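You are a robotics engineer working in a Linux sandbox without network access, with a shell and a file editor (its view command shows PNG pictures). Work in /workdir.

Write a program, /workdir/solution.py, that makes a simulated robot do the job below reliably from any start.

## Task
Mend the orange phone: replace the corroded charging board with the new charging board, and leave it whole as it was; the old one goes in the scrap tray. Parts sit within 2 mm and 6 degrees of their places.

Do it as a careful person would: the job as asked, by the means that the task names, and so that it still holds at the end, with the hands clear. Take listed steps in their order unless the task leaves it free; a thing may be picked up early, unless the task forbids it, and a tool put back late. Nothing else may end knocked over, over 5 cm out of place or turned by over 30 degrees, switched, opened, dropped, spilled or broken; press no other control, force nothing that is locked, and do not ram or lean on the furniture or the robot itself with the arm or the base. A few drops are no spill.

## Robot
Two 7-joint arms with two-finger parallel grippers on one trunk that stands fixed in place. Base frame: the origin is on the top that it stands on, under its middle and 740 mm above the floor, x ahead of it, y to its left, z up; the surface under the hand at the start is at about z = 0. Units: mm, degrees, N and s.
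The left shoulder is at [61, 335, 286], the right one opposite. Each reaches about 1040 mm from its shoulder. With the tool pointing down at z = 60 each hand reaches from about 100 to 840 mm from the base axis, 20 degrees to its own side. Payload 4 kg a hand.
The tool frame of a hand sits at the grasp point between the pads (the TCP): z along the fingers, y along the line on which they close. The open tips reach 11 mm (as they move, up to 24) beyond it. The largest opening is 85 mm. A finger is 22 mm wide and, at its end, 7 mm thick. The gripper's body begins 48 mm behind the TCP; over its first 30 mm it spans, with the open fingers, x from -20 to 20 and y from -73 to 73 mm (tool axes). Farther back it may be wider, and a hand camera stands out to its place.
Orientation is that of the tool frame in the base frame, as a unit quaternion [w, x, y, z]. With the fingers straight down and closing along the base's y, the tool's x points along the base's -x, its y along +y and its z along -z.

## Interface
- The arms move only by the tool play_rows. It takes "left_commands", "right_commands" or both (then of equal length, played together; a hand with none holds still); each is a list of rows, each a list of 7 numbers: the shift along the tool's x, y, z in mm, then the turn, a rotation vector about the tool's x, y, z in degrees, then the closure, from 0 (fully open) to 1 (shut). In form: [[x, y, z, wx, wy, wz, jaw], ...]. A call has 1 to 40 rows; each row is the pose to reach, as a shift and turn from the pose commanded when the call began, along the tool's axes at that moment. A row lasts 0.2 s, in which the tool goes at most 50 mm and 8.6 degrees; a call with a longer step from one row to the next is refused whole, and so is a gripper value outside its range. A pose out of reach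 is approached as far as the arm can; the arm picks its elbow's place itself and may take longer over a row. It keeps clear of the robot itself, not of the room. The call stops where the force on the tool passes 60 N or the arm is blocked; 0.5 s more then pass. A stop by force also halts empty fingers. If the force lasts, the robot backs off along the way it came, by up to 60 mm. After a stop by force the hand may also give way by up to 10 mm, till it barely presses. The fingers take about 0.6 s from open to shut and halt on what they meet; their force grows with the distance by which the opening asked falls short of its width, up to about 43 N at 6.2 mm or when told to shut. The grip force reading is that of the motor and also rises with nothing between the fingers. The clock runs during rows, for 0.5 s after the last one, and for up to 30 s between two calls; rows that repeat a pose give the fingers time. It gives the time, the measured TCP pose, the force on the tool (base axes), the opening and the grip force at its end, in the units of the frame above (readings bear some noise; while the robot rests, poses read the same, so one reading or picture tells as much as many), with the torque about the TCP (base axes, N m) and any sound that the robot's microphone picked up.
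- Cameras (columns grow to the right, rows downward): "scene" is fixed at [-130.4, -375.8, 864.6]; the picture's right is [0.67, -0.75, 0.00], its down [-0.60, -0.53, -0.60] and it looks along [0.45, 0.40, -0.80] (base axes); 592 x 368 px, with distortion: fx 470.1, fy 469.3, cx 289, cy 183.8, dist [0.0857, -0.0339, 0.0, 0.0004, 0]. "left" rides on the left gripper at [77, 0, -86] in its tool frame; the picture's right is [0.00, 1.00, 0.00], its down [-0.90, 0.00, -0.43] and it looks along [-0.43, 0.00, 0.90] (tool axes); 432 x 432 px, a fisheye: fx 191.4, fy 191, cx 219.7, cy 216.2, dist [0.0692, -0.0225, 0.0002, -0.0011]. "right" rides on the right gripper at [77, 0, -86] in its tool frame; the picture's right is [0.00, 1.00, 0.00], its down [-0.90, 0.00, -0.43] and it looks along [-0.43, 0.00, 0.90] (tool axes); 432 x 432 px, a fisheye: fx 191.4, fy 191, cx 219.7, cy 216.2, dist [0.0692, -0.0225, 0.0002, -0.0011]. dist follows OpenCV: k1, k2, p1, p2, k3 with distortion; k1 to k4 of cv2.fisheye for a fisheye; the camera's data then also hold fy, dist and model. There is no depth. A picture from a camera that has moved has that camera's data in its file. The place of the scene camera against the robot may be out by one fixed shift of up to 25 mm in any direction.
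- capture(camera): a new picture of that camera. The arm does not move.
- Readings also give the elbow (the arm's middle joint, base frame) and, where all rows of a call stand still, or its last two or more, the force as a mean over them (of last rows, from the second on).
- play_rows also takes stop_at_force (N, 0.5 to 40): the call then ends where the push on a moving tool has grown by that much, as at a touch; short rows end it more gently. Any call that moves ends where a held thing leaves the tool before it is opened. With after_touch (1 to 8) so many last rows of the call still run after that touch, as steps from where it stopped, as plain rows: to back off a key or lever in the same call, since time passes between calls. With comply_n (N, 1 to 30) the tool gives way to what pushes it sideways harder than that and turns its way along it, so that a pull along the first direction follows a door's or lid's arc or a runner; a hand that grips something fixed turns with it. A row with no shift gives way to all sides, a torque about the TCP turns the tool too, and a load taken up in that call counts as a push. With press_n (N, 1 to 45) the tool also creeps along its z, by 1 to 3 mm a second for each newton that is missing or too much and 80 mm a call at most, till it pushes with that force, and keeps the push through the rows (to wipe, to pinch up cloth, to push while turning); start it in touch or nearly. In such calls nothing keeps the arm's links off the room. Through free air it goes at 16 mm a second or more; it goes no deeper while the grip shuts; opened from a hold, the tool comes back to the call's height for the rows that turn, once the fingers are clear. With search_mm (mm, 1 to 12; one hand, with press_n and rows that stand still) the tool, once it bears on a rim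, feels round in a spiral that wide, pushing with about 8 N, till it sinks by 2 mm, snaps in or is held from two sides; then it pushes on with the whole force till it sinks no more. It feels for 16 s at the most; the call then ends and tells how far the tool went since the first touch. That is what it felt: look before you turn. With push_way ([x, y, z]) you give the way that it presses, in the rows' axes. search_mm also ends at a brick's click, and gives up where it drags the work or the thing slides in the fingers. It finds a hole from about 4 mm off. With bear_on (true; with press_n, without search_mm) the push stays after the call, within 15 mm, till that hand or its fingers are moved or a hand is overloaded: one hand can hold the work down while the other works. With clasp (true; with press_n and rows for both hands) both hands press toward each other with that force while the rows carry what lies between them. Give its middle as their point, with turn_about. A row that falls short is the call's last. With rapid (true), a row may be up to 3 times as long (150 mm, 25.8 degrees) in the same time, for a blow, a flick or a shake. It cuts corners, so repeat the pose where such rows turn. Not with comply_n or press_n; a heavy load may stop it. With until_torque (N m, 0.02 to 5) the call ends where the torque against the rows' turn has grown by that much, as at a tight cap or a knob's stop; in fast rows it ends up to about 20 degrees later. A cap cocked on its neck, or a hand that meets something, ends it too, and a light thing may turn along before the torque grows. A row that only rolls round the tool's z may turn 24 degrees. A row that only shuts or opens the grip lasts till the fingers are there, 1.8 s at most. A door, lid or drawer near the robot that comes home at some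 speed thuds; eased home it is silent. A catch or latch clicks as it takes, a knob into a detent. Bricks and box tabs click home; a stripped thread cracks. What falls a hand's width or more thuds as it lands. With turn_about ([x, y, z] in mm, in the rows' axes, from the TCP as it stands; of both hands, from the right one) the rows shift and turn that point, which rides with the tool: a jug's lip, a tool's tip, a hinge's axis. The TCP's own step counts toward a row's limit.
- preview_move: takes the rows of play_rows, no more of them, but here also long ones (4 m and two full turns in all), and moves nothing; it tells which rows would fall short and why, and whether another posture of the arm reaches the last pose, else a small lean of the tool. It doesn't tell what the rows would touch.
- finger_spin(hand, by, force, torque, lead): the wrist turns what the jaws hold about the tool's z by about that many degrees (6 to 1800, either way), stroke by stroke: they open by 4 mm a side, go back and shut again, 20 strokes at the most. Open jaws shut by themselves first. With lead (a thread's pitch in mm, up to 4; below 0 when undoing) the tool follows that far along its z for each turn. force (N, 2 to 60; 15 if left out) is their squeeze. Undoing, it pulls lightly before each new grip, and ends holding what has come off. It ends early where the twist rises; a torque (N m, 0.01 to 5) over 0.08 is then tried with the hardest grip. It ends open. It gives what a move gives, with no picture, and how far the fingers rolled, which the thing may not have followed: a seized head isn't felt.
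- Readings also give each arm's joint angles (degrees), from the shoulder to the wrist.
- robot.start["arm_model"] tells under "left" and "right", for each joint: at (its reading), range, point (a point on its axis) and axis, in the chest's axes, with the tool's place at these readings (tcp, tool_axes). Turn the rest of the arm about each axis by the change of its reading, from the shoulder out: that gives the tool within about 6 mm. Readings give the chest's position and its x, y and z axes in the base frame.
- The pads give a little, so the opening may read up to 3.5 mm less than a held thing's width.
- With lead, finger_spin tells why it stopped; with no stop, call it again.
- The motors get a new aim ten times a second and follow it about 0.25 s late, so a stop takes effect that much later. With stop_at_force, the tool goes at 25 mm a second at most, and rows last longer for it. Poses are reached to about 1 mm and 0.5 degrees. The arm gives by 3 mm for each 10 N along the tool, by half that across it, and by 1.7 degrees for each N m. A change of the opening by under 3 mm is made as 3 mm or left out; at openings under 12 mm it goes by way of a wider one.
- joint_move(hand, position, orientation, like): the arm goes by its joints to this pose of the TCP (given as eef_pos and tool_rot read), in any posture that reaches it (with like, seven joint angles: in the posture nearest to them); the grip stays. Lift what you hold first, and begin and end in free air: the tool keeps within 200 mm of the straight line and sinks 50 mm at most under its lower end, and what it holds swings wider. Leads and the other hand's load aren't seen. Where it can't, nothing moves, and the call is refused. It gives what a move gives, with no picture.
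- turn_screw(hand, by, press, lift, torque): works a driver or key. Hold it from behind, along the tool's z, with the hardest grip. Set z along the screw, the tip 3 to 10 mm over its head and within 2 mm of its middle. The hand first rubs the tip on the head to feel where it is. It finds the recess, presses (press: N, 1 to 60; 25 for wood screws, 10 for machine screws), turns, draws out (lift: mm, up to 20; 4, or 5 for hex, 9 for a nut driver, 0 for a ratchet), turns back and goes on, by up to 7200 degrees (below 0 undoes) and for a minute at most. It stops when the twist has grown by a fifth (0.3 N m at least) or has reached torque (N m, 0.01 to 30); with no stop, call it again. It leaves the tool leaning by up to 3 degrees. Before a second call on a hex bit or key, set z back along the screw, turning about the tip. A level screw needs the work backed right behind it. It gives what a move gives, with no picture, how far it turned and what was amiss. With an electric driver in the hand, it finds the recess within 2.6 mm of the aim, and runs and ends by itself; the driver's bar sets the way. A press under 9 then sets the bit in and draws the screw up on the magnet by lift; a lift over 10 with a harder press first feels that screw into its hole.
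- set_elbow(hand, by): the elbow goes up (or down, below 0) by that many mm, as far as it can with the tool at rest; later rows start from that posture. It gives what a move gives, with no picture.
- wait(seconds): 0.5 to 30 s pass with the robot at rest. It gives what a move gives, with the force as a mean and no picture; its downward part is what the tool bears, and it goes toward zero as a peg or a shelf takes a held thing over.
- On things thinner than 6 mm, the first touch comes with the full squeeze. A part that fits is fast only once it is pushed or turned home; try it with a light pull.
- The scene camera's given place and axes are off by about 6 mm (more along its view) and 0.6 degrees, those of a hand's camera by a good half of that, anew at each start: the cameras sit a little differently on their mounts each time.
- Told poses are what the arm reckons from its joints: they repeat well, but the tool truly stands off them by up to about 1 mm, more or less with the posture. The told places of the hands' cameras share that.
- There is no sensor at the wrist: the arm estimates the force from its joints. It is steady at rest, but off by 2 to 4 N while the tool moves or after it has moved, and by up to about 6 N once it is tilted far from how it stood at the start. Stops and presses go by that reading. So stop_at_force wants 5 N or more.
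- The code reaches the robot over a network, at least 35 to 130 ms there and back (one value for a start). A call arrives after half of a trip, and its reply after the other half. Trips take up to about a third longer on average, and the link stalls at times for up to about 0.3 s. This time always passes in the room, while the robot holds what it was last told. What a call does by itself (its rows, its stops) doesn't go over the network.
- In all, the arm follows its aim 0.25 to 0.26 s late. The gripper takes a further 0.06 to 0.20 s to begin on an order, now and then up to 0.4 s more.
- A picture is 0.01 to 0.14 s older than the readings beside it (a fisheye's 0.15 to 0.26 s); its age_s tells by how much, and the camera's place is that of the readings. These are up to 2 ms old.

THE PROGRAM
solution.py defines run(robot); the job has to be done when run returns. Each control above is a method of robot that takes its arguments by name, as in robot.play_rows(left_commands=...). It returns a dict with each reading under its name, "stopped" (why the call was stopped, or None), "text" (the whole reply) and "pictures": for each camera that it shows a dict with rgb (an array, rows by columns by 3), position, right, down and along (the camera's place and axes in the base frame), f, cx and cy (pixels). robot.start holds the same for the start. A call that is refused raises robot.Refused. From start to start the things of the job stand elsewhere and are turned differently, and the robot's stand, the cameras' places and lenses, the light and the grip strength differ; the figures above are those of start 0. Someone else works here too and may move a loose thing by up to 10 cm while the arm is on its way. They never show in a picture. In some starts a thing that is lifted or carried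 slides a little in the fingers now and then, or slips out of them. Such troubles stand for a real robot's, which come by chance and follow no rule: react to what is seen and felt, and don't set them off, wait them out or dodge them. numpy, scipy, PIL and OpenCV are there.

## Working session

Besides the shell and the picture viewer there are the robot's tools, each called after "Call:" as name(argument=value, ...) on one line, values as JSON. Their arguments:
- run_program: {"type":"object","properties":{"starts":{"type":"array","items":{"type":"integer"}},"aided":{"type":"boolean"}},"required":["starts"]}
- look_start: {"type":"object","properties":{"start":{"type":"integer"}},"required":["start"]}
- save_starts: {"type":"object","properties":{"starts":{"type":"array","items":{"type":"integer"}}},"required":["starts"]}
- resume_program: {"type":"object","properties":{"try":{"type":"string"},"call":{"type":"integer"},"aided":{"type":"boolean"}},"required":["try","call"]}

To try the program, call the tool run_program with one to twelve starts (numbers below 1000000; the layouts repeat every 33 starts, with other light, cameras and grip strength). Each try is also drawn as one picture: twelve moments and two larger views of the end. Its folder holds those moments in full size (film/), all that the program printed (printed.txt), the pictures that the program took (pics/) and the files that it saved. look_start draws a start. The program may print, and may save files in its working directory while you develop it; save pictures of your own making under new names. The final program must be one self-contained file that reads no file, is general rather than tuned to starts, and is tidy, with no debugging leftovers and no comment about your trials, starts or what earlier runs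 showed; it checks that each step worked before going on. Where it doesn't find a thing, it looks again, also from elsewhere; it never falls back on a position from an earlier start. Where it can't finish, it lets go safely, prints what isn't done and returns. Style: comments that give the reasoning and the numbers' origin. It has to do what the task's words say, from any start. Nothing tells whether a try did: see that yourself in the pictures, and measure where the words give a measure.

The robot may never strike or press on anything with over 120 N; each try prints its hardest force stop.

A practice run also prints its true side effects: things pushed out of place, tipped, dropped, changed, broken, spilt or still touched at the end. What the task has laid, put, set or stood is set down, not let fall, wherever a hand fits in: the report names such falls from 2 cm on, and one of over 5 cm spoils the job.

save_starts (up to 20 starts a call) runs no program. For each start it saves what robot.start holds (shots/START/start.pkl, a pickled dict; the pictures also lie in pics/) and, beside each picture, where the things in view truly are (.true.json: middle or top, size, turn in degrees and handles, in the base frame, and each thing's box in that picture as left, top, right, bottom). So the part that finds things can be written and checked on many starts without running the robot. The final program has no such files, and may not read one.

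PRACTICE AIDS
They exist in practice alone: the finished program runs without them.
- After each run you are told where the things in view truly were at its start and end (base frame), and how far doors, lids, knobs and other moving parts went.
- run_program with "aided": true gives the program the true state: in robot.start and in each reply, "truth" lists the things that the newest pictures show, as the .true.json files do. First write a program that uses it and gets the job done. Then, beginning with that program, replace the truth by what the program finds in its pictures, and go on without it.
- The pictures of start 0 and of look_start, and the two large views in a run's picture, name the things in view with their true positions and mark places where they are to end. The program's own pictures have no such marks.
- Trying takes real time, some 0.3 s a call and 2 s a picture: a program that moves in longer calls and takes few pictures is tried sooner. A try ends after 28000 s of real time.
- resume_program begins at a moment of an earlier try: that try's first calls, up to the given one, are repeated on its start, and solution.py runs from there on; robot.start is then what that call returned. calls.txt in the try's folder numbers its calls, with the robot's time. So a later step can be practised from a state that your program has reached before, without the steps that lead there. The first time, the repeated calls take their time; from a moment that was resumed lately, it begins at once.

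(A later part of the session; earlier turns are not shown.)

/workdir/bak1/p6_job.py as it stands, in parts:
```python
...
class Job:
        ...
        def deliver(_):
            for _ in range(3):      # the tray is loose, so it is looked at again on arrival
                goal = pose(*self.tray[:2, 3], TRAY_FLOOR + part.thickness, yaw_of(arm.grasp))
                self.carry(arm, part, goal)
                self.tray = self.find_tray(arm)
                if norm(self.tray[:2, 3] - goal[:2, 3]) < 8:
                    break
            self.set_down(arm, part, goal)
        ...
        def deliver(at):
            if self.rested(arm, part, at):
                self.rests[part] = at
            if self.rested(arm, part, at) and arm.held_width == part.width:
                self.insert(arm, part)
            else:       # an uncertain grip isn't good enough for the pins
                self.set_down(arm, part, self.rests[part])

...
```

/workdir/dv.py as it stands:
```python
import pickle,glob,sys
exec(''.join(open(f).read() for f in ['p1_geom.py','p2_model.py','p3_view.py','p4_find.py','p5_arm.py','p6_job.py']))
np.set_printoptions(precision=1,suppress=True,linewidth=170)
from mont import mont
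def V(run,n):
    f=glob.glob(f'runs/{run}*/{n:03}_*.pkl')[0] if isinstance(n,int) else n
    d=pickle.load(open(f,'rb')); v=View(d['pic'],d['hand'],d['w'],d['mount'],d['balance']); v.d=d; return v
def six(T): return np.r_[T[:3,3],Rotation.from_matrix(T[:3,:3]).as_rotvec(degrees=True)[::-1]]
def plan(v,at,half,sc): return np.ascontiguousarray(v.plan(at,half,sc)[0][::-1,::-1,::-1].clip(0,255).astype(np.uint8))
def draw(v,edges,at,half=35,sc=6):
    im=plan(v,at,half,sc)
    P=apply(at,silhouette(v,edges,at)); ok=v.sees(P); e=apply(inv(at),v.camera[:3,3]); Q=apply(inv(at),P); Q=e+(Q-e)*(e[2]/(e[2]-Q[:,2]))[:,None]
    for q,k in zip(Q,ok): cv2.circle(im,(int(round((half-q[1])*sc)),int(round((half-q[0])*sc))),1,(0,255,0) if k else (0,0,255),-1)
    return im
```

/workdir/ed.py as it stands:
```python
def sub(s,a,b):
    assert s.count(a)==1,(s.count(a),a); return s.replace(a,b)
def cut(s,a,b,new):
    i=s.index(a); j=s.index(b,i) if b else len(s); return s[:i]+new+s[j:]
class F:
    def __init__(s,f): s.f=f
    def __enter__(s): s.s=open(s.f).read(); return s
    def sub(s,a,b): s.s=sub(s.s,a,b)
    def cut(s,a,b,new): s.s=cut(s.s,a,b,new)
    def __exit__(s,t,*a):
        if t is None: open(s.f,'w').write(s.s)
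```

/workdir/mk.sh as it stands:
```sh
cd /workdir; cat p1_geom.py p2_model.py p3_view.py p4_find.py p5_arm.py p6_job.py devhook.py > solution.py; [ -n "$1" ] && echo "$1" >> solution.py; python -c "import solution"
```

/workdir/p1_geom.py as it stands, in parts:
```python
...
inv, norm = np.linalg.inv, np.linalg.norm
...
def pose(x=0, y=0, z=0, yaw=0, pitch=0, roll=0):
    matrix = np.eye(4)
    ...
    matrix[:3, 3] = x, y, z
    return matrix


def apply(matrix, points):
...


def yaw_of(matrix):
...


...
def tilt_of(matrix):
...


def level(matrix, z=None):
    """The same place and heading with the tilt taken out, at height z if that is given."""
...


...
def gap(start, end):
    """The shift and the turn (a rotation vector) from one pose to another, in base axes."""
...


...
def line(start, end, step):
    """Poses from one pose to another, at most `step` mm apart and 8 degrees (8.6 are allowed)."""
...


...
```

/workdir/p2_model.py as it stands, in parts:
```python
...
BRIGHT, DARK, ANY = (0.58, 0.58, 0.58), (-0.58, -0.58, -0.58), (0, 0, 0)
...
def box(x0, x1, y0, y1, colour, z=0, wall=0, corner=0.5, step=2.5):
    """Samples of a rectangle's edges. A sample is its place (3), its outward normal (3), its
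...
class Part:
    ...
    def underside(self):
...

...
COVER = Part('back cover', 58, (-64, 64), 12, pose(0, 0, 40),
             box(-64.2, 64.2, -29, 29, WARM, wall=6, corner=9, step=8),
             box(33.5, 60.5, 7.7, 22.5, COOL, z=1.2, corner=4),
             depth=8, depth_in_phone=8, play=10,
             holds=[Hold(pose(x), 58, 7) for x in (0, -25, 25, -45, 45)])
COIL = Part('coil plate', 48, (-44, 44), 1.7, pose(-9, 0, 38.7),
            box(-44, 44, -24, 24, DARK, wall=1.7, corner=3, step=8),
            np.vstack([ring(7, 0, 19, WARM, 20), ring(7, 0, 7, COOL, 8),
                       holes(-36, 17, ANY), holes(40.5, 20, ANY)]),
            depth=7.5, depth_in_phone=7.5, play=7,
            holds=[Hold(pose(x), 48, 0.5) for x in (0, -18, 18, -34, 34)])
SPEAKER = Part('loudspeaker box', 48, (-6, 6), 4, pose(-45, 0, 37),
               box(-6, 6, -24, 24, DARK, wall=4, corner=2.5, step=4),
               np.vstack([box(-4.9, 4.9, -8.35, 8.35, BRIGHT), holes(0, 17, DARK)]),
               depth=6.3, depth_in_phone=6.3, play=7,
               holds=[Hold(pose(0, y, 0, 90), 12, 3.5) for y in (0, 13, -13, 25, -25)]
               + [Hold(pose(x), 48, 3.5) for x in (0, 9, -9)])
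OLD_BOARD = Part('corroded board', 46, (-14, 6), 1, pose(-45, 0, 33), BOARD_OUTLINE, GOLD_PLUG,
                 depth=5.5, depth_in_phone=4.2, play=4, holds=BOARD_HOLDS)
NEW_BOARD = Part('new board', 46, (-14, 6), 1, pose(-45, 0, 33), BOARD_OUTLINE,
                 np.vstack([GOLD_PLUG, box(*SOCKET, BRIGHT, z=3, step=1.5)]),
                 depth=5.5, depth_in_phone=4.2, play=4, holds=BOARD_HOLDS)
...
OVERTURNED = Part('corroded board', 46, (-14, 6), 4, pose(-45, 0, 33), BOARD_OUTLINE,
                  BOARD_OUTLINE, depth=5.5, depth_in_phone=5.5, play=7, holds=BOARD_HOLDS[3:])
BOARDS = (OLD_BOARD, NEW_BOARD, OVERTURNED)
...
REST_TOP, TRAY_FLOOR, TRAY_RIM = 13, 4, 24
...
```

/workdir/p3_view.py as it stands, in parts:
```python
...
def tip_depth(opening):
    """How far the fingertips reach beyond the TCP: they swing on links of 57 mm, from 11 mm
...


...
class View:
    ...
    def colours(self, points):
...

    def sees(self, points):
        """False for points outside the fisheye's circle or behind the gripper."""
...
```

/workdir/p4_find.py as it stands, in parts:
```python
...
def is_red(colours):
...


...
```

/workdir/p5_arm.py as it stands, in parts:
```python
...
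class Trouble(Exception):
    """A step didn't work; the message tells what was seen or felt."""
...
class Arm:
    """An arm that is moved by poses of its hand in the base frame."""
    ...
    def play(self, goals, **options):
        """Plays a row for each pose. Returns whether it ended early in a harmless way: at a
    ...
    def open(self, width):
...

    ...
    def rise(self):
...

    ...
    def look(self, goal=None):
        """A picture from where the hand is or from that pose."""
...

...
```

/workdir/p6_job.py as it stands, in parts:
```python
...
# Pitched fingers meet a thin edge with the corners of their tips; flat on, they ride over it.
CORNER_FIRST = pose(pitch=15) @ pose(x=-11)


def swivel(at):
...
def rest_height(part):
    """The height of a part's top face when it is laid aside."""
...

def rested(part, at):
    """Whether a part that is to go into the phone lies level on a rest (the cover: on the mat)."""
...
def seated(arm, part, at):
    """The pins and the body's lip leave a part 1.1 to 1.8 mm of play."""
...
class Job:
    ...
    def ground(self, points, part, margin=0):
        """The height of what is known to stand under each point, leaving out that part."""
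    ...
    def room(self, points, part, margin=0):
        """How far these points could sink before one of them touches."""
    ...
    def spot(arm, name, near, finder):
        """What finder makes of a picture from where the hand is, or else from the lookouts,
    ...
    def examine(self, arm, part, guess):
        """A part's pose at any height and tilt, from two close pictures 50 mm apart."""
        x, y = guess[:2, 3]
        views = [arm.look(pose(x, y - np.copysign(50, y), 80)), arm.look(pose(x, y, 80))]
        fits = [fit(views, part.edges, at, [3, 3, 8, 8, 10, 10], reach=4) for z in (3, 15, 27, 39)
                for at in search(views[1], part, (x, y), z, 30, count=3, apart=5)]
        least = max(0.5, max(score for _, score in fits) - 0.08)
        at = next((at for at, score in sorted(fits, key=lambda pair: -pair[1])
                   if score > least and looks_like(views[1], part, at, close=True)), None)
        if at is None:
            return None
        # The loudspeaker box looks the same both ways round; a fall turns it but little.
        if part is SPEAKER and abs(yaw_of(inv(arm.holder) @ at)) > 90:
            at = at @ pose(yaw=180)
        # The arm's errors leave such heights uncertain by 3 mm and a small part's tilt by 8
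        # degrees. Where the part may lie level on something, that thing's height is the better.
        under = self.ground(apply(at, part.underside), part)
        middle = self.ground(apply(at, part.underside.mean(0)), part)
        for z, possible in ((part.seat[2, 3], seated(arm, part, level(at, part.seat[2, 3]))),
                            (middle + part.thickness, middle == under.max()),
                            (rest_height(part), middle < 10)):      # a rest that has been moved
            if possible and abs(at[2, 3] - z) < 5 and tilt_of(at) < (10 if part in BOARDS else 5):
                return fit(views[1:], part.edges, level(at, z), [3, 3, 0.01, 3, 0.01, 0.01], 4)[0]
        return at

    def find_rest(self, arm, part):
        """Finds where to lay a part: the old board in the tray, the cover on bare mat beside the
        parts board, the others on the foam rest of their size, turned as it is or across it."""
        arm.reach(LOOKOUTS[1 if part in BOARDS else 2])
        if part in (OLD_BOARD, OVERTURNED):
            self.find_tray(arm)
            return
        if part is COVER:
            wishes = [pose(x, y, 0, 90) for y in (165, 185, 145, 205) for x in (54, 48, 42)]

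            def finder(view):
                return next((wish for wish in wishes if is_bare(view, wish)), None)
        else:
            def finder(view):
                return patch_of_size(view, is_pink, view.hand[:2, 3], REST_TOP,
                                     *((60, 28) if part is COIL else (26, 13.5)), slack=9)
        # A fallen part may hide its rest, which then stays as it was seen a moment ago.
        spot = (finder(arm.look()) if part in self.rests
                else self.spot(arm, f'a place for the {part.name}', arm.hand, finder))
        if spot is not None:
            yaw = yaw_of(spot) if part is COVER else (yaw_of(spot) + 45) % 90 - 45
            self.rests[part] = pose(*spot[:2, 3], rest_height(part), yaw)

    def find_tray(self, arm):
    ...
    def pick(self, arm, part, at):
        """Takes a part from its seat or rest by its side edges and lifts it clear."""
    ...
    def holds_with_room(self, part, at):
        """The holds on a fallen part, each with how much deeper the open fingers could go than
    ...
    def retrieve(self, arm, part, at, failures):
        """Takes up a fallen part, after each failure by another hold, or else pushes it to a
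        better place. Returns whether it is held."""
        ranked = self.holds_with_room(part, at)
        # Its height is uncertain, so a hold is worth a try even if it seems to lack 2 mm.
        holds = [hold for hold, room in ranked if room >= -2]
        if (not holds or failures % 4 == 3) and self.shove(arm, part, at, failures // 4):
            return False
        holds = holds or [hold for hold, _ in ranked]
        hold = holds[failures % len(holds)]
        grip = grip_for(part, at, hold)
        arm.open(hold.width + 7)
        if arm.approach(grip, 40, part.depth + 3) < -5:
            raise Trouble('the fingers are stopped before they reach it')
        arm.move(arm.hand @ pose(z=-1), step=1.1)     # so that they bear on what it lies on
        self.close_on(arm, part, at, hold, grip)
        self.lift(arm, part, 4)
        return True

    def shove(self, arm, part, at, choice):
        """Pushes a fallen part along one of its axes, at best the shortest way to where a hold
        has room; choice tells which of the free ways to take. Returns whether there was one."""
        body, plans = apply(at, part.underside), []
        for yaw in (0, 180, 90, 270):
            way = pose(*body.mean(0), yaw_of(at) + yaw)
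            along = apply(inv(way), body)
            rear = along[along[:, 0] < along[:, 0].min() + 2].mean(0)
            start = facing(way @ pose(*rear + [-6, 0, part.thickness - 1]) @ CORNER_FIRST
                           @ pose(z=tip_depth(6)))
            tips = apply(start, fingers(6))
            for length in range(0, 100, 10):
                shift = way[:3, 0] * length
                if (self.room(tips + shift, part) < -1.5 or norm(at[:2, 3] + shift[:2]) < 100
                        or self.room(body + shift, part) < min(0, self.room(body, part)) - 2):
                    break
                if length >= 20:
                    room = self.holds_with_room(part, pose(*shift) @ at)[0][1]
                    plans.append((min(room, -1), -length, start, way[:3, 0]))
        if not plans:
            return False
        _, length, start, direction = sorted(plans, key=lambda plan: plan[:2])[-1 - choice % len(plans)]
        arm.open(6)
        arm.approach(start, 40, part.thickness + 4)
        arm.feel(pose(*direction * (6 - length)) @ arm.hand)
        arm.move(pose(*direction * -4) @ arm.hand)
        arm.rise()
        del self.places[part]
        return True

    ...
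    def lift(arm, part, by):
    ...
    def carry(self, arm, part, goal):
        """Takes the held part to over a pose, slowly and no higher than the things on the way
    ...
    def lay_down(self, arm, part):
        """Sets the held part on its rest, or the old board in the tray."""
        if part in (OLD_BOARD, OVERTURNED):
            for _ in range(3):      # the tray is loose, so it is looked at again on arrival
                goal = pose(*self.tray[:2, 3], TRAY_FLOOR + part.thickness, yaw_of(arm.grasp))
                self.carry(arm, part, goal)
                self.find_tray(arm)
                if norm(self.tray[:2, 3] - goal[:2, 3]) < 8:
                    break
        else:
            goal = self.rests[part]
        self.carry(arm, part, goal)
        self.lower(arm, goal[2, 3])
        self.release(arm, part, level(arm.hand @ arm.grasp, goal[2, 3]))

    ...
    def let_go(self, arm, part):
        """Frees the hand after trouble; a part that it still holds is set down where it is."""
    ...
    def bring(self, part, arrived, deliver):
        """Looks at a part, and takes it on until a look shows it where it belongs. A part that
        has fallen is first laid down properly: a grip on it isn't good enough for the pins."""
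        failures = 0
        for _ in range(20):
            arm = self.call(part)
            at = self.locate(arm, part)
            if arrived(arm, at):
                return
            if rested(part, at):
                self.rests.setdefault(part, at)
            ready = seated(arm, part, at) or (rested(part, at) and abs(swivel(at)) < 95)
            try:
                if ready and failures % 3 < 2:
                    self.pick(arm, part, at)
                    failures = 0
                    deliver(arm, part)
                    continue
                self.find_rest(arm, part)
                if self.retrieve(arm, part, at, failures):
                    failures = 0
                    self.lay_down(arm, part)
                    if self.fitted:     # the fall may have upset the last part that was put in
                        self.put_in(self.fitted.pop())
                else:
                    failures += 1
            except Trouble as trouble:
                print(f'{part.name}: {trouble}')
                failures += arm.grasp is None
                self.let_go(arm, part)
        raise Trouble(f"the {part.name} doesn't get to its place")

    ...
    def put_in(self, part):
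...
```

```bash
cd /workdir; python - <<'E'
from ed import F
with F('p6_job.py') as f:
    f.cut("        under = self.ground(apply(at, part.underside), part)","    def find_rest",'''        middle = self.ground(apply(at, part.underside.mean(0)), part)
        for z in (part.seat[2, 3], middle + part.thickness, rest_height(part)):
            if abs(at[2, 3] - z) < 5 and tilt_of(at) < (10 if part in BOARDS else 5):
                flat = fit(views[1:], part.edges, level(at, z), [3, 3, 0.01, 3, 0.01, 0.01], 4)[0]
                on_known = (abs(z - part.thickness - middle) < 0.1
                            and self.room(apply(flat, part.underside), part, margin=-1) > -0.1)
                on_unknown_rest = rested(part, flat) and middle < 10
                if seated(arm, part, flat) or on_known or on_unknown_rest:
                    return flat
        return at

''')
    f.cut("            for _ in range(3):      # the tray is loose","        else:\n            goal = self.rests",'''            for _ in range(3):
                goal = pose(*self.tray[:2, 3], TRAY_FLOOR + part.thickness, yaw_of(arm.grasp))
                self.carry(arm, part, goal)
                # The tray is loose. If it is still there, the border of its floor shows red.
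                view, border = arm.look(), box(-50, 50, -35, 35, ANY, z=TRAY_FLOOR)[None, :, :3]
                border = apply(self.tray, border)
                if is_red(view.colours(border))[view.sees(border)].mean() > 0.75:
                    break
                self.find_tray(arm)
''')
    f.cut("            try:\n                if ready","        raise Trouble(f\"the {part.name} doesn't get",'''            try:
                if ready and failures % 3 < 2:
                    self.pick(arm, part, at)
                    failures = 0
                    deliver(arm, part)
                    continue
                self.find_rest(arm, part)
                self.retrieve(arm, part, at, failures)
                failures = 0
                self.lay_down(arm, part)
            except Trouble as trouble:
                print(f'{part.name}: {trouble}')
                failures += arm.grasp is None
                self.let_go(arm, part)
                continue
            if self.fitted:     # the fall may have upset the last part that was put in
                self.put_in(self.fitted.pop())
''')
    f.sub('''better place. Returns whether it is held."""''','''better place."""''')
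    f.sub('''self.shove(arm, part, at, failures // 4):
            return False''','''self.shove(arm, part, at, failures // 4):
            raise Trouble('it had to be pushed to where there is more room')''')
    f.sub('''        self.lift(arm, part, 4)
        return True
''','''        self.lift(arm, part, 4)
''')
    f.sub('''        arm.rise()
        del self.places[part]
        return True''','''        return True''')
    f.sub("for _ in range(20):","for _ in range(ATTEMPTS):")
    f.sub('''CORNER_FIRST = pose(pitch=15) @ pose(x=-11)
''','''CORNER_FIRST = pose(pitch=15) @ pose(x=-11)
ATTEMPTS = 20       # for each step; enough to go through all of a part's holds twice
''')
E
cat > devhook.py <<'E'


# ---- DEV HOOK
import pickle as _pk, sys as _sys, traceback as _tb
np.set_printoptions(precision=1, suppress=True, linewidth=200)
_S = dict(n=0, clock=0, truth=None, calls=0)
_TN = {COVER: 'oran', COIL: 'coil', SPEAKER: 'loud', OLD_BOARD: 'corr', NEW_BOARD: 'new ', OVERTURNED: 'corr'}
def _six(T): return np.r_[T[:3, 3], Rotation.from_matrix(T[:3, :3]).as_rotvec(degrees=True)[::-1]]
def _log(*a): print(f"[{_S['calls']} {_S['clock']:.0f}]", *a)
def _true(part, T=None):
    return ''.join(f"T({t['centre'][0]:.0f},{t['centre'][1]:.0f},{t['centre'][2]:.0f} y{t['yaw'] + 90:.0f} t{t['tilt']:.0f})" for t in (T or _S['truth'] or []) if t['name'][:4] == _TN[part] and 'centre' in t)
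class _Robot:
    def __init__(s, r): s.r = r; s.start = r.start; s.Refused = r.Refused
    def __getattr__(s, k):
        def f(**kw):
            r = getattr(s.r, k)(**kw); _S['calls'] += 1; _S['clock'] = r.get('clock', _S['clock'])
            if k == 'capture': _S['truth'] = r.get('truth')
            if r.get('heard'): _log('HEARD', r['heard'])
            return r
        return f
_look = Arm.look
def _look2(self, *g):
    v = _look(self, *g); _S['n'] += 1; who = _sys._getframe(1).f_code.co_name; j = _S['job']
    _pk.dump(dict(pic=v.picture, hand=v.hand, w=v.opening, mount=self.mount, balance=self.balance, holder=self.holder, grasp=self.grasp, truth=_S['truth'], calls=_S['calls'],
                  tray=j.tray, rests={_TN[p]: a for p, a in j.rests.items()}, places={_TN[p]: a for p, a in j.places.items()}), open(f"{_S['n']:03}_{who.strip('<>')}.pkl", 'wb'))
    return v
Arm.look = _look2
_fit = fit
def fit(views, edges, guess, spread, reach=3):
    at, sc = _fit(views, edges, guess, spread, reach); who = _sys._getframe(1).f_code.co_name
    if who in ('confirm', 'gauge', 'pick'): _log(f"   {who} #{_S['n']} score {sc:.2f} d", _six(inv(guess) @ at))
    return at, sc
def _wrap(cls, name, after=None, before=None):
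    f = getattr(cls, name); static = isinstance(cls.__dict__[name], staticmethod)
    def g(*a, **k):
        if before: before(*a)
        r = f(*a, **k)
        if after: after(r, *a)
        return r
    setattr(cls, name, staticmethod(g) if static else g)
_wrap(Job, '__init__', lambda r, s, *a: _S.update(job=s))
_wrap(Arm, 'feel', lambda r, s, g: _log(f'   feel {r}', _six(s.hand), 'left', norm(gap(s.hand, g)[0]).round(1), 'F', np.array(s.force)))
_wrap(Job, 'locate', lambda r, s, arm, part: _log('LOC', part.name, _six(r), _true(part), *(('seat', _six(inv(arm.holder @ part.seat) @ r)[:4]) if seated(arm, part, r) else ())))
_wrap(Job, 'examine', lambda r, s, arm, part, g: _log(f"   examine #{_S['n']}", part.name, _six(g), None if r is None else _six(r)))
_wrap(Job, 'pick', lambda r, s, arm, part, at: _log('PICK', part.name, _six(arm.grasp), 'w', arm.opening, 'depth', round(arm.grasp[2, 3] + tip_depth(arm.held_width), 1)))
def _ret(s, arm, part, at, f):
    _log('TRY', f, 'at', _six(at).round(), f"#{_S['n']}", ' '.join(f'{[id(h) for h in part.holds].index(id(h))}:{r:.0f}' for h, r in s.holds_with_room(part, at)[:4]))
_wrap(Job, 'retrieve', lambda r, s, arm, part, *a: _log('GOT', arm.held_width), _ret)
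_wrap(Job, 'shove', lambda r, s, arm, part, *a: _log('SHOVE', r, _six(arm.hand).round()))
_wrap(Job, 'survey', lambda r, s, arm: _log('SURVEY', arm.side, _six(arm.holder), arm.mount))
_wrap(Job, 'find_rest', lambda r, s, arm, part: _log('REST', part.name, _six(s.rests.get(part, s.tray))[:4]))
INJECT = 0; SEED = 0; MOST = 2
_move = Arm.move; _done = {}
def _move2(self, *goals, step=40):
    fr = _sys._getframe(1)
    if INJECT and fr.f_code.co_name == 'carry' and len(goals) > 6:
        part = fr.f_locals['part']; key = (part, _sys._getframe(2).f_code.co_name == 'insert')
        rng = _S.setdefault('rng', np.random.default_rng(int(abs(_S['seed']) * 10) + SEED))
        if _done.get(key, 0) < MOST and rng.random() < INJECT.get(_TN[part], 0):
            _done[key] = _done.get(key, 0) + 1
            rows = [row for a, b in zip((self.hand, *goals), goals) for row in line(a, b, step)]
            k = max(1, int(rng.uniform(0.1, 1) * len(rows))); self.play(rows[:k][:40]); j = self.jaw; g, self.grasp = self.grasp, None
            self.jaw = 1 - (self.opening + 5) / 85; self.play((rows[k:] + 2 * rows[-1:])[:2]); self.jaw = j; self.play([self.hand] * 3); self.grasp = g
            T = [_true(part, self.robot.capture(camera=c).get('truth')) for c in (self.side, 'scene')]
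            _log('DROP', part.name, rows[k - 1][:3, 3].round(), T[0] or T[1])
            raise Trouble('injected')
    _move(self, *goals, step=step)
Arm.move = _move2
_run = run
def run(robot):
    _S['seed'] = robot.start['left_eef_pos'][0] + robot.start['right_eef_pos'][1]
    try: _run(_Robot(robot))
    except Exception: print(_tb.format_exc()[-700:])
    _log('END'); print('\n' * 3000)
E
cat > rec.py <<'E'
import glob,sys,re
tot=ok=0
for d in sorted(glob.glob(f'runs/{sys.argv[1]}_*')):
    L=[l.rstrip() for l in open(d+'/printed.txt') if l.strip()]; eps=[]; true=''
    for l in L:
        m=re.match(r'\[(\d+) \d+\] (.*)',l); b=re.sub(r'\s+',' ',(m[2] if m else l).strip()).replace('. ',' ').replace('.]',']').replace('[ ','[')
        if b.startswith('DROP') or 'left the tool' in b: eps.append([f'@{m[1] if m else ""} '+(b[5:] if m else 'SLIP '+b[:12])])
        elif b.startswith('LOC'): true=''.join(re.findall(r'T\(.*?\)',b))
        elif not m and 'injected' in b or 'is mended' in b: pass
        elif not m or b.startswith(('TRY','GOT','SHOVE')):
            if not eps: eps.append(['-'])
            if b.startswith('TRY'): b='\n        '+b[4:]+' '+true
            eps[-1].append(re.sub(r'^[a-z ]+: ','',b).split(' Not done')[0].replace('the fingers ','').replace('it had to be pushed to where there is more room','')[:200])
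    good=any('is mended' in l for l in L); print('==',d[5:],'OK' if good else 'FAIL',L[-1],len(eps),'drops')
    for k,e in enumerate(eps):
        n=sum('\n' in x for x in e); last=k==len(eps)-1 and not good; tot+=1; ok+=not last
        if last or n>int(sys.argv[2] if len(sys.argv)>2 else 1):
            t=' '.join(e).split('\n'); print('   ','\n'.join(t[:6]+(['        ...'+t[-1][-90:]] if len(t)>6 else [])))
print(ok,'of',tot)
E
cat > y4.py <<'E'
from dv import *
for s in (31,32,33,34,35,36,37,38,40,41,42):
    for f in sorted(glob.glob(f'runs/026_start{s}/*spot.pkl')):
        v=V(None,f)
        if v.hand[2,3]<60:
            t=[t for t in v.d['truth'] if t['name']=='scrap tray'][0]; c=t.get('top') or t['centre']; o=[]
            for dx,dy in ((0,0),(15,0),(-15,0),(0,15),(25,0),(-25,0),(0,25),(40,0),(-40,0)):
                b=apply(pose(c[0]+dx,c[1]+dy,0,t['yaw']),box(-50, 50, -35, 35, ANY, z=TRAY_FLOOR)[None, :, :3]); o.append(round(is_red(v.colours(b))[v.sees(b)].mean(),2))
            print(s,np.array(o)*100)
E
python y4.py; sh mk.sh "ATTEMPTS=26; INJECT={'oran':.4,'coil':.6,'loud':.5,'corr':.5,'new ':.5}"
```

```text
31 [ 77.  39. 100.  76.  37. 100.  47.  35.  29.]
32 [ 78.  39. 100.  76.  42. 100.  47.  34.  14.]
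33 [93. 53. 99. 93. 20. 98. 61. 29. 70.]
34 [ 77.  40. 100.  77.  51. 100.  46.  38.  21.]
35 [ 77.  40. 100.  77.  53. 100.  47.  35.  20.]
36 [ 77.  39. 100.  75.  39. 100.  45.  34.  16.]
37 [ 77.  40. 100.  75.  53. 100.  46.  35.  22.]
38 [ 77.  40. 100.  76.  48. 100.  46.  35.  17.]
40 [ 82.  41. 100.  77.  47. 100.  50.  33.  18.]
41 [ 78.  39. 100.  77.  37. 100.  48.  34.  14.]
42 [ 77.  40. 100.  76.  50. 100.  45.  33.  20.]
```

```bash
cd /workdir && ls && wc -l p?_*.py devhook.py && cat p6_job.py
```

```text
bak1
cal.pkl
cam.py
dev.py
devhook.py
dv.py
e1.py
e10.py
e2.py
e3.py
e4.py
e5.py
e6.py
e7.py
e8.py
e9.py
ed.py
exp.sh
exphook.py
kin.py
last.sh
lib.py
lib2.py
mk.sh
mont.py
mounts.pkl
mounts2.pkl
p1_geom.py
p2_model.py
p3_view.py
p4_find.py
p5_arm.py
p6_job.py
pics
rec.py
rep.py
runs
shots
show.py
slides.py
solution.py
start0
t1.py
t10.py
t11.py
t12.py
t13.py
t14.py
t15.py
t16.py
t17.py
t18.py
t19.py
t2.py
t3.py
t4.py
t5.py
t6.py
t7.py
t8.py
t9.py
tab.py
v
vis0.py
x1.py
x10.py
x11.py
x12.py
x2.py
x3.py
x4.py
x5.py
x6.py
x7.py
x8.py
x9.py
y1.py
y2.py
y3.py
y4.py
   89 p1_geom.py
  123 p2_model.py
  202 p3_view.py
  114 p4_find.py
  143 p5_arm.py
  500 p6_job.py
   74 devhook.py
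 1245 total


# ------------------------------------------------------------------ the job

# Places of the hand from which its camera, 240 mm up, overlooks the mat piece by piece.
LOOKOUTS = [pose(x, y, 150) for x, y in
            ((130, 0), (130, -150), (130, 160), (70, -170), (70, 170), (200, -190), (200, 190))]
# Pitched fingers meet a thin edge with the corners of their tips; flat on, they ride over it.
CORNER_FIRST = pose(pitch=15) @ pose(x=-11)
ATTEMPTS = 20       # for each step; enough to go through all of a part's holds twice


def swivel(at):
    """How far a pose heads from where the hand likes to: its camera must not jut toward the
    mast at the base's origin, so it heads ahead, and at the sides somewhat outward."""
    return (yaw_of(at) - np.degrees(np.arctan2(at[1, 3], at[0, 3])) / 4 + 180) % 360 - 180


def facing(at):
    """That pose or, if the arm can't turn the hand so far, its reverse."""
    return at if abs(swivel(at)) < 95 else at @ pose(yaw=180)


def rest_height(part):
    """The height of a part's top face when it is laid aside."""
    return part.thickness + (0 if part is COVER else REST_TOP)


def rested(part, at):
    """Whether a part that is to go into the phone lies level on a rest (the cover: on the mat)."""
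    return (part not in (OLD_BOARD, OVERTURNED) and abs(at[2, 3] - rest_height(part)) < 0.5
            and tilt_of(at) < 0.5)


def seated(arm, part, at):
    """The pins and the body's lip leave a part 1.1 to 1.8 mm of play."""
    shift, turn = gap(arm.holder @ part.seat, at)
    return np.abs(shift).max() < 1.8 and norm(turn) < 4


def grip_for(part, at, hold):
    """The hand's pose with the fingertips in the top face of a fallen part. On edges the
    fingers need only close along the part, and otherwise stand upright."""
    spot = at @ hold.spot
    if hold.bite:
        spot = spot @ pose(pitch=-pitch_of(spot))
    return facing(spot) @ (CORNER_FIRST if part is COIL else pose()) @ pose(z=tip_depth(hold.width))


class Job:
    def __init__(self, robot):
        self.left, self.right = Arm(robot, 'left'), Arm(robot, 'right')
        self.holder = None
        self.places = {}        # where each part was last seen or let go
        self.rests = {}         # where each part can lie with its edges free for the fingers
        self.tray = None
        self.fitted = []        # the parts that are back in the phone, from the bottom up

    # -------------------------------------------------------------- getting to work

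    def call(self, part):
        """Brings the arm for a part over the work, which has room for one only. An arm can't
        fold enough for its own side of the mat, so each works across: the left one between the
        phone, the tray and the new board, the right one between the phone and the rests."""
        arm = self.left if part in BOARDS else self.right
        if not arm.at_work:
            for other in (self.left, self.right):
                if other.at_work or self.holder is None:
                    other.park()
            arm.enter()
        if arm.holder is None:
            self.survey(arm)
        return arm

    def survey(self, arm):
        """Measures the arm's camera and the holder against each other, from three places."""
        arm.open(85)
        if self.holder is None:
            arm.mount = rough_mount(arm.look())
            self.holder = self.spot(arm, 'the phone', pose(220), lambda view: patch_of_size(
                view, is_orange, view.hand[:2, 3], 40, 128, 58, slack=14))
        for side in (0, 20, -20):
            guess = level(self.holder, 0)
            views = [arm.look(guess @ pose(x, side, z))
                     for x, z in ((-50, 170), (-50, 80), (0, 75))]
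            result = calibrate(views, guess)
            if result:
                arm.mount, arm.holder = result
                arm.balance, self.holder = white_balance(views, arm.holder), arm.holder
                for part in (COVER, COIL, SPEAKER) if arm is self.right else (OLD_BOARD,):
                    self.places[part] = arm.holder @ part.seat
                return
        raise Trouble("the screws of the phone's holder can't be made out")

    # -------------------------------------------------------------- what lies where

    def ground(self, points, part, margin=0):
        """The height of what is known to stand under each point, leaving out that part."""
        things = [(self.holder, HOLDER), (self.tray, TRAY), (self.rests.get(COIL), PARTS_BOARD),
                  (self.rests.get(NEW_BOARD), PAD)]
        things += [(at, [(np.mean(other.length), 0, np.ptp(other.length) / 2, other.width / 2,
                          at[2, 3])]) for other, at in self.places.items() if other is not part]
        return np.max([top * within(level(frame) @ pose(x, y), half_x + margin, half_y + margin,
                                    points)
                       for frame, blocks in things if frame is not None
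                       for x, y, half_x, half_y, top in blocks], 0)

    def room(self, points, part, margin=0):
        """How far these points could sink before one of them touches."""
        return (points[:, 2] - self.ground(points, part, margin)).min()

    @staticmethod
    def spot(arm, name, near, finder):
        """What finder makes of a picture from where the hand is, or else from the lookouts,
        beginning with those nearest to a place."""
        found = finder(arm.look())
        for lookout in sorted(LOOKOUTS, key=lambda at: norm(at[:2, 3] - near[:2, 3])):
            if found is None:
                found = finder(arm.look(lookout))
        if found is None:
            raise Lost(f"{name} can't be found")
        return found

    def locate(self, arm, part):
        """The part's pose as a picture from right over it shows it now."""
        last = self.places.pop(part, None)
        at = None if last is None else self.confirm(arm, part, last)
        if at is None:
            arm.open(85)
            at = self.spot(arm, f'the {part.name}', arm.hand,
                           lambda view: self.hunt(arm, part, view))
        self.places[part] = at
        return at

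    @staticmethod
    def confirm(arm, part, guess):
        """The pose of a part that lies within 3 mm of the guess and as high, else None."""
        view = arm.look(level(facing(guess), max(CLEAR, guess[2, 3] + 40)))
        # In the phone the rims of the body and the battery would pass for a part's outline.
        in_phone = part is not COVER and within(arm.holder, 64, 29, guess[:3, 3])
        at, score = fit([view], part.marks if in_phone else part.edges, guess,
                        [2, 2, 0.01, 3, 0.01, 0.01])
        return at if score > 0.55 and norm(gap(guess, at)[0]) < 3 else None

    def hunt(self, arm, part, view):
        """Searches a picture for a part and takes a close look at what resembles it most."""
        rough = [fit([view], part.edges, at, [3, 3, 8, 8, 5, 5]) for z in (8, 34)
                 for at in search(view, part, view.hand[:2, 3], z, 150, count=10, apart=20)
                 if looks_like(view, part, at, close=False)]
        tried = [self.places[OLD_BOARD]] if part is NEW_BOARD else []
        for at, score in sorted(rough, key=lambda pair: -pair[1])[:6]:
            if score > 0.5 and all(norm(at[:2, 3] - other[:2, 3]) > 30 for other in tried):
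                tried.append(at)
                at = self.examine(arm, part, at)
                if at is not None:
                    return at
        return None

    def examine(self, arm, part, guess):
        """A part's pose at any height and tilt, from two close pictures 50 mm apart."""
        x, y = guess[:2, 3]
        views = [arm.look(pose(x, y - np.copysign(50, y), 80)), arm.look(pose(x, y, 80))]
        fits = [fit(views, part.edges, at, [3, 3, 8, 8, 10, 10], reach=4) for z in (3, 15, 27, 39)
                for at in search(views[1], part, (x, y), z, 30, count=3, apart=5)]
        least = max(0.5, max(score for _, score in fits) - 0.08)
        at = next((at for at, score in sorted(fits, key=lambda pair: -pair[1])
                   if score > least and looks_like(views[1], part, at, close=True)), None)
        if at is None:
            return None
        # The loudspeaker box looks the same both ways round; a fall turns it but little.
        if part is SPEAKER and abs(yaw_of(inv(arm.holder) @ at)) > 90:
            at = at @ pose(yaw=180)
        # The arm's errors leave such heights uncertain by 3 mm and a small part's tilt by 8
        # degrees. Where the part may lie level on something, that thing's height is the better.
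        middle = self.ground(apply(at, part.underside.mean(0)), part)
        for z in (part.seat[2, 3], middle + part.thickness, rest_height(part)):
            if abs(at[2, 3] - z) < 5 and tilt_of(at) < (10 if part in BOARDS else 5):
                flat = fit(views[1:], part.edges, level(at, z), [3, 3, 0.01, 3, 0.01, 0.01], 4)[0]
                on_known = (abs(z - part.thickness - middle) < 0.1
                            and self.room(apply(flat, part.underside), part, margin=-1) > -0.1)
                on_unknown_rest = rested(part, flat) and middle < 10
                if seated(arm, part, flat) or on_known or on_unknown_rest:
                    return flat
        return at

    def find_rest(self, arm, part):
        """Finds where to lay a part: the old board in the tray, the cover on bare mat beside the
        parts board, the others on the foam rest of their size, turned as it is or across it."""
        arm.reach(LOOKOUTS[1 if part in BOARDS else 2])
        if part in (OLD_BOARD, OVERTURNED):
            self.find_tray(arm)
            return
        if part is COVER:
            wishes = [pose(x, y, 0, 90) for y in (165, 185, 145, 205) for x in (54, 48, 42)]

            def finder(view):
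                return next((wish for wish in wishes if is_bare(view, wish)), None)
        else:
            def finder(view):
                return patch_of_size(view, is_pink, view.hand[:2, 3], REST_TOP,
                                     *((60, 28) if part is COIL else (26, 13.5)), slack=9)
        # A fallen part may hide its rest, which then stays as it was seen a moment ago.
        spot = (finder(arm.look()) if part in self.rests
                else self.spot(arm, f'a place for the {part.name}', arm.hand, finder))
        if spot is not None:
            yaw = yaw_of(spot) if part is COVER else (yaw_of(spot) + 45) % 90 - 45
            self.rests[part] = pose(*spot[:2, 3], rest_height(part), yaw)

    def find_tray(self, arm):
        self.tray = self.spot(arm, 'the scrap tray', arm.hand, lambda view: patch_of_size(
            view, is_red, view.hand[:2, 3], TRAY_RIM, 120, 90, slack=30))

    # -------------------------------------------------------------- taking hold

    def pick(self, arm, part, at):
        """Takes a part from its seat or rest by its side edges and lifts it clear."""
        in_phone = seated(arm, part, at)
        grip = at @ pose(z=tip_depth(part.width))
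        arm.open(part.width + part.play)
        if arm.approach(grip, 4, part.depth_in_phone if in_phone else part.depth) < 1.5:
            raise Trouble('the fingers are stopped before they reach it')
        self.close_on(arm, part, at, Hold(pose(), part.width), grip)
        if not in_phone:
            self.gauge(arm, part, [1.5, 0.2, 0.1, 0.4, 0.2, 0.2])
        self.lift(arm, part, 9 if in_phone else 4)
        # The board can cling to the loudspeaker box. It then hides the holder's red jaw.
        if part is SPEAKER and in_phone:
            strip = apply(arm.hand @ arm.grasp, grid(-13, -11, -13, 13, -4, 1))
            if is_red(arm.look().colours(strip)).mean() < 0.3:
                raise Trouble('the board under it comes along')

    def holds_with_room(self, part, at):
        """The holds on a fallen part, each with how much deeper the open fingers could go than
        they must (counted up to 0), the roomiest first."""
        rooms = [self.room(apply(grip_for(part, at, hold) @ pose(z=-hold.bite),
                                 fingers(hold.width + 7)), part, margin=1) for hold in part.holds]
        return sorted(zip(part.holds, np.minimum(rooms, 0).round()), key=lambda pair: -pair[1])

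    def retrieve(self, arm, part, at, failures):
        """Takes up a fallen part, after each failure by another hold, or else pushes it to a
        better place."""
        ranked = self.holds_with_room(part, at)
        # Its height is uncertain, so a hold is worth a try even if it seems to lack 2 mm.
        holds = [hold for hold, room in ranked if room >= -2]
        if (not holds or failures % 4 == 3) and self.shove(arm, part, at, failures // 4):
            raise Trouble('it had to be pushed to where there is more room')
        holds = holds or [hold for hold, _ in ranked]
        hold = holds[failures % len(holds)]
        grip = grip_for(part, at, hold)
        arm.open(hold.width + 7)
        if arm.approach(grip, 40, part.depth + 3) < -5:
            raise Trouble('the fingers are stopped before they reach it')
        arm.move(arm.hand @ pose(z=-1), step=1.1)     # so that they bear on what it lies on
        self.close_on(arm, part, at, hold, grip)
        self.lift(arm, part, 4)

    def shove(self, arm, part, at, choice):
        """Pushes a fallen part along one of its axes, at best the shortest way to where a hold
        has room; choice tells which of the free ways to take. Returns whether there was one."""
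        body, plans = apply(at, part.underside), []
        for yaw in (0, 180, 90, 270):
            way = pose(*body.mean(0), yaw_of(at) + yaw)
            along = apply(inv(way), body)
            rear = along[along[:, 0] < along[:, 0].min() + 2].mean(0)
            start = facing(way @ pose(*rear + [-6, 0, part.thickness - 1]) @ CORNER_FIRST
                           @ pose(z=tip_depth(6)))
            tips = apply(start, fingers(6))
            for length in range(0, 100, 10):
                shift = way[:3, 0] * length
                if (self.room(tips + shift, part) < -1.5 or norm(at[:2, 3] + shift[:2]) < 100
                        or self.room(body + shift, part) < min(0, self.room(body, part)) - 2):
                    break
                if length >= 20:
                    room = self.holds_with_room(part, pose(*shift) @ at)[0][1]
                    plans.append((min(room, -1), -length, start, way[:3, 0]))
        if not plans:
            return False
        _, length, start, direction = sorted(plans, key=lambda plan: plan[:2])[-1 - choice % len(plans)]
        arm.open(6)
        arm.approach(start, 40, part.thickness + 4)
        arm.feel(pose(*direction * (6 - length)) @ arm.hand)
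        arm.move(pose(*direction * -4) @ arm.hand)
        return True

    @staticmethod
    def close_on(arm, part, at, hold, grip):
        """Closes the fingers, which centre the part between them and square it."""
        arm.heard = ''
        if part is COVER:       # its clips may take more of a pull than a light pinch holds
            arm.open(0)
        else:
            arm.pinch(hold.width)
        if abs(arm.opening - hold.width) > 1.2:
            raise Trouble(f'the fingers closed to {arm.opening} mm')
        spot = inv(grip) @ at @ hold.spot
        spot[:3, 3] = (inv(arm.hand) @ at @ hold.spot)[:3, 3] * [1, 0, 1]
        arm.grasp, arm.held_width = spot @ inv(hold.spot), hold.width

    @staticmethod
    def lift(arm, part, by):
        if part is COVER:       # its clips are meant to resist
            arm.move(raised(arm.hand, 12), step=3)
        elif arm.feel(raised(arm.hand, by)):
            raise Trouble("it doesn't come free")

    @staticmethod
    def gauge(arm, part, spread):
        """Measures how the part sits between the fingers."""
        view = arm.look()
        at, score = fit([view], part.marks, arm.hand @ arm.grasp, spread, reach=4)
        if score < 0.4:
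            raise Trouble("it isn't seen between the fingers")
        arm.grasp = inv(arm.hand) @ at

    # -------------------------------------------------------------- carrying and letting go

    def carry(self, arm, part, goal):
        """Takes the held part to over a pose, slowly and no higher than the things on the way
        ask for: should it slip, it falls a short way and stays near. A part held askew is
        levelled and turned as far as the hand can follow."""
        attitude = pose(pitch=np.clip(pitch_of(inv(arm.grasp)), -20, 20))
        grasp = attitude @ arm.grasp
        end = level(goal @ inv(level(grasp)))
        excess = swivel(end) - np.clip(swivel(end), -90, 90)
        end = level(goal @ pose(yaw=-excess) @ inv(level(grasp)))
        # The part gets 3 mm more room than the fingers, in case it slides down in them.
        load = np.vstack([apply(raised(grasp, -3), part.underside),
                          apply(attitude, fingers(arm.opening))])
        first, last = (np.r_[at[:2, 3], 0, yaw_of(at)] for at in (arm.hand, end))
        count = int(max(norm((last - first)[:2]) / 10, abs(last - first)[3] / 7)) + 2
        path = [pose(*numbers) for numbers in np.linspace(first, last, count)]
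        # Parts on rests reach 17 mm, and not all of those are known.
        heights = [(self.ground(apply(at, load), part, margin=10).clip(17) - load[:, 2]).max()
                   for at in path]
        arm.move(*[raised(at, max(heights[max(0, k - 1):k + 2]) + 4) @ attitude
                   for k, at in enumerate(path)], step=12)
        if norm((arm.hand - end)[:2, 3]) > 8:
            raise Trouble('the hand does not get there')

    @staticmethod
    def lower(arm, z):
        """Goes down till the held part, whose top would then be at that height, or a fingertip
        touches."""
        if not arm.feel(raised(arm.hand, z - (arm.hand @ arm.grasp)[2, 3] - 6)):
            raise Trouble('nothing is felt where it was to lie')

    def release(self, arm, part, place):
        self.places[part], arm.grasp = place, None
        arm.open(arm.opening + 7)
        arm.rise()

    def lay_down(self, arm, part):
        """Sets the held part on its rest, or the old board in the tray."""
        if part in (OLD_BOARD, OVERTURNED):
            for _ in range(3):
                goal = pose(*self.tray[:2, 3], TRAY_FLOOR + part.thickness, yaw_of(arm.grasp))
                self.carry(arm, part, goal)
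                # The tray is loose. If it is still there, the border of its floor shows red.
                view, border = arm.look(), box(-50, 50, -35, 35, ANY, z=TRAY_FLOOR)[None, :, :3]
                border = apply(self.tray, border)
                if is_red(view.colours(border))[view.sees(border)].mean() > 0.75:
                    break
                self.find_tray(arm)
        else:
            goal = self.rests[part]
        self.carry(arm, part, goal)
        self.lower(arm, goal[2, 3])
        self.release(arm, part, level(arm.hand @ arm.grasp, goal[2, 3]))

    def insert(self, arm, part):
        """Lowers the held part onto its pins. Where it stops on top of them, it is lifted,
        measured anew and tried a little to each side."""
        seat = arm.holder @ part.seat
        self.carry(arm, part, seat)
        for x, y in ((0, 0), (0, 0), (1.2, 0), (-1.2, 0), (0, 1.2), (0, -1.2)):
            # A part that slides in the fingers goes down; one picture can't tell that from a shift.
            self.gauge(arm, part, [0.3, 0.15, 4, 0.3, 0.5, 0.2])
            hover = level(seat @ pose(x, y) @ inv(arm.grasp), arm.hand[2, 3])
            arm.settle(hover)
            self.lower(arm, seat[2, 3])
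            if (arm.hand @ arm.grasp)[2, 3] < seat[2, 3] + 3.8:
                self.release(arm, part, seat)
                return
            arm.move(hover, step=4)
        self.lay_down(arm, part)

    def let_go(self, arm, part):
        """Frees the hand after trouble; a part that it still holds is set down where it is."""
        if arm.grasp is not None and arm.opening > arm.held_width - 1.5:
            with suppress(Trouble):
                arm.feel(raised(arm.hand, -60))
        place = self.places.pop(part, None) if arm.grasp is None else arm.hand @ arm.grasp
        # A part's place in the phone is known well; elsewhere it is better measured afresh.
        if place is not None and seated(arm, part, place):
            self.places[part] = level(place, part.seat[2, 3])
        else:
            self.places.pop(part, None)
        arm.grasp = None
        with suppress(Trouble):
            arm.open(arm.opening + 7)
            arm.rise()

    def bring(self, part, arrived, deliver):
        """Looks at a part, and takes it on until a look shows it where it belongs. A part that
        has fallen is first laid down properly: a grip on it isn't good enough for the pins."""
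        failures = 0
        for _ in range(ATTEMPTS):
            arm = self.call(part)
            at = self.locate(arm, part)
            if arrived(arm, at):
                return
            if rested(part, at):
                self.rests.setdefault(part, at)
            ready = seated(arm, part, at) or (rested(part, at) and abs(swivel(at)) < 95)
            try:
                if ready and failures % 3 < 2:
                    self.pick(arm, part, at)
                    failures = 0
                    deliver(arm, part)
                    continue
                self.find_rest(arm, part)
                self.retrieve(arm, part, at, failures)
                failures = 0
                self.lay_down(arm, part)
            except Trouble as trouble:
                print(f'{part.name}: {trouble}')
                failures += arm.grasp is None
                self.let_go(arm, part)
                continue
            if self.fitted:     # the fall may have upset the last part that was put in
                self.put_in(self.fitted.pop())
        raise Trouble(f"the {part.name} doesn't get to its place")

    # -------------------------------------------------------------- the steps

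    def take_out(self, part):
        self.find_rest(self.call(part), part)
        self.bring(part, lambda _, at: rested(part, at), self.lay_down)

    def scrap(self, _):
        def arrived(arm, at):
            if at[2, 3] > TRAY_RIM / 2:
                return False
            self.find_tray(arm)
            return within(self.tray, 56, 41, at[:3, 3])
        self.find_rest(self.call(OLD_BOARD), OLD_BOARD)
        for part in (OLD_BOARD, OVERTURNED, OLD_BOARD):      # a fall may turn it over
            with suppress(Lost):
                self.bring(part, arrived, self.lay_down)
                self.places[OLD_BOARD] = self.places.pop(part)
                return
        raise Lost("the corroded board can't be found")

    def put_in(self, part):
        self.bring(part, lambda arm, at: seated(arm, part, at), self.insert)
        self.fitted.append(part)

    def press_home(self, part):
        """Presses on the cover's middle with shut fingers, some 5 N more with each 2 mm that
        the arm gives, till the clips snap. Push fits take 45 N at most."""
        arm = self.call(part)
        arm.open(0)
        arm.reach(arm.holder @ part.seat @ pose(z=tip_depth(0) + 6))
        if not arm.feel(raised(arm.hand, -12)):
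            raise Trouble("the cover isn't felt")
        for _ in range(14):
            if 'snap' not in arm.heard and arm.force[2] < 50:
                arm.move(raised(arm.hand, -2), step=1.1)
        arm.move(raised(arm.hand, 45), step=10)
        arm.open(85)
        if 'snap' not in arm.heard or not seated(arm, part, self.locate(arm, part)):
            raise Trouble("the cover's clips don't snap in")


def run(robot):
    job = Job(robot)
    steps = [('take off', job.take_out, COVER),
             ('take out', job.take_out, COIL),
             ('take out', job.take_out, SPEAKER),
             ('scrap', job.scrap, OLD_BOARD),
             ('put in', job.put_in, NEW_BOARD),
             ('put back', job.put_in, SPEAKER),
             ('put back', job.put_in, COIL),
             ('put back', job.put_in, COVER),
             ('press home', job.press_home, COVER)]
    try:
        while steps:
            _, step, part = steps[0]
            step(part)
            steps.pop(0)
        print('The phone is mended.')
    except (Trouble, robot.Refused) as trouble:
        print(f'Stopped: {trouble}. Not done: '
              + ', '.join(f'{words} the {part.name}' for words, _, part in steps))
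    for arm in (job.left, job.right):
        if arm.at_work:
            with suppress(Trouble, robot.Refused):
                if arm.grasp is not None:
                    job.let_go(arm, part)
                arm.park()
```

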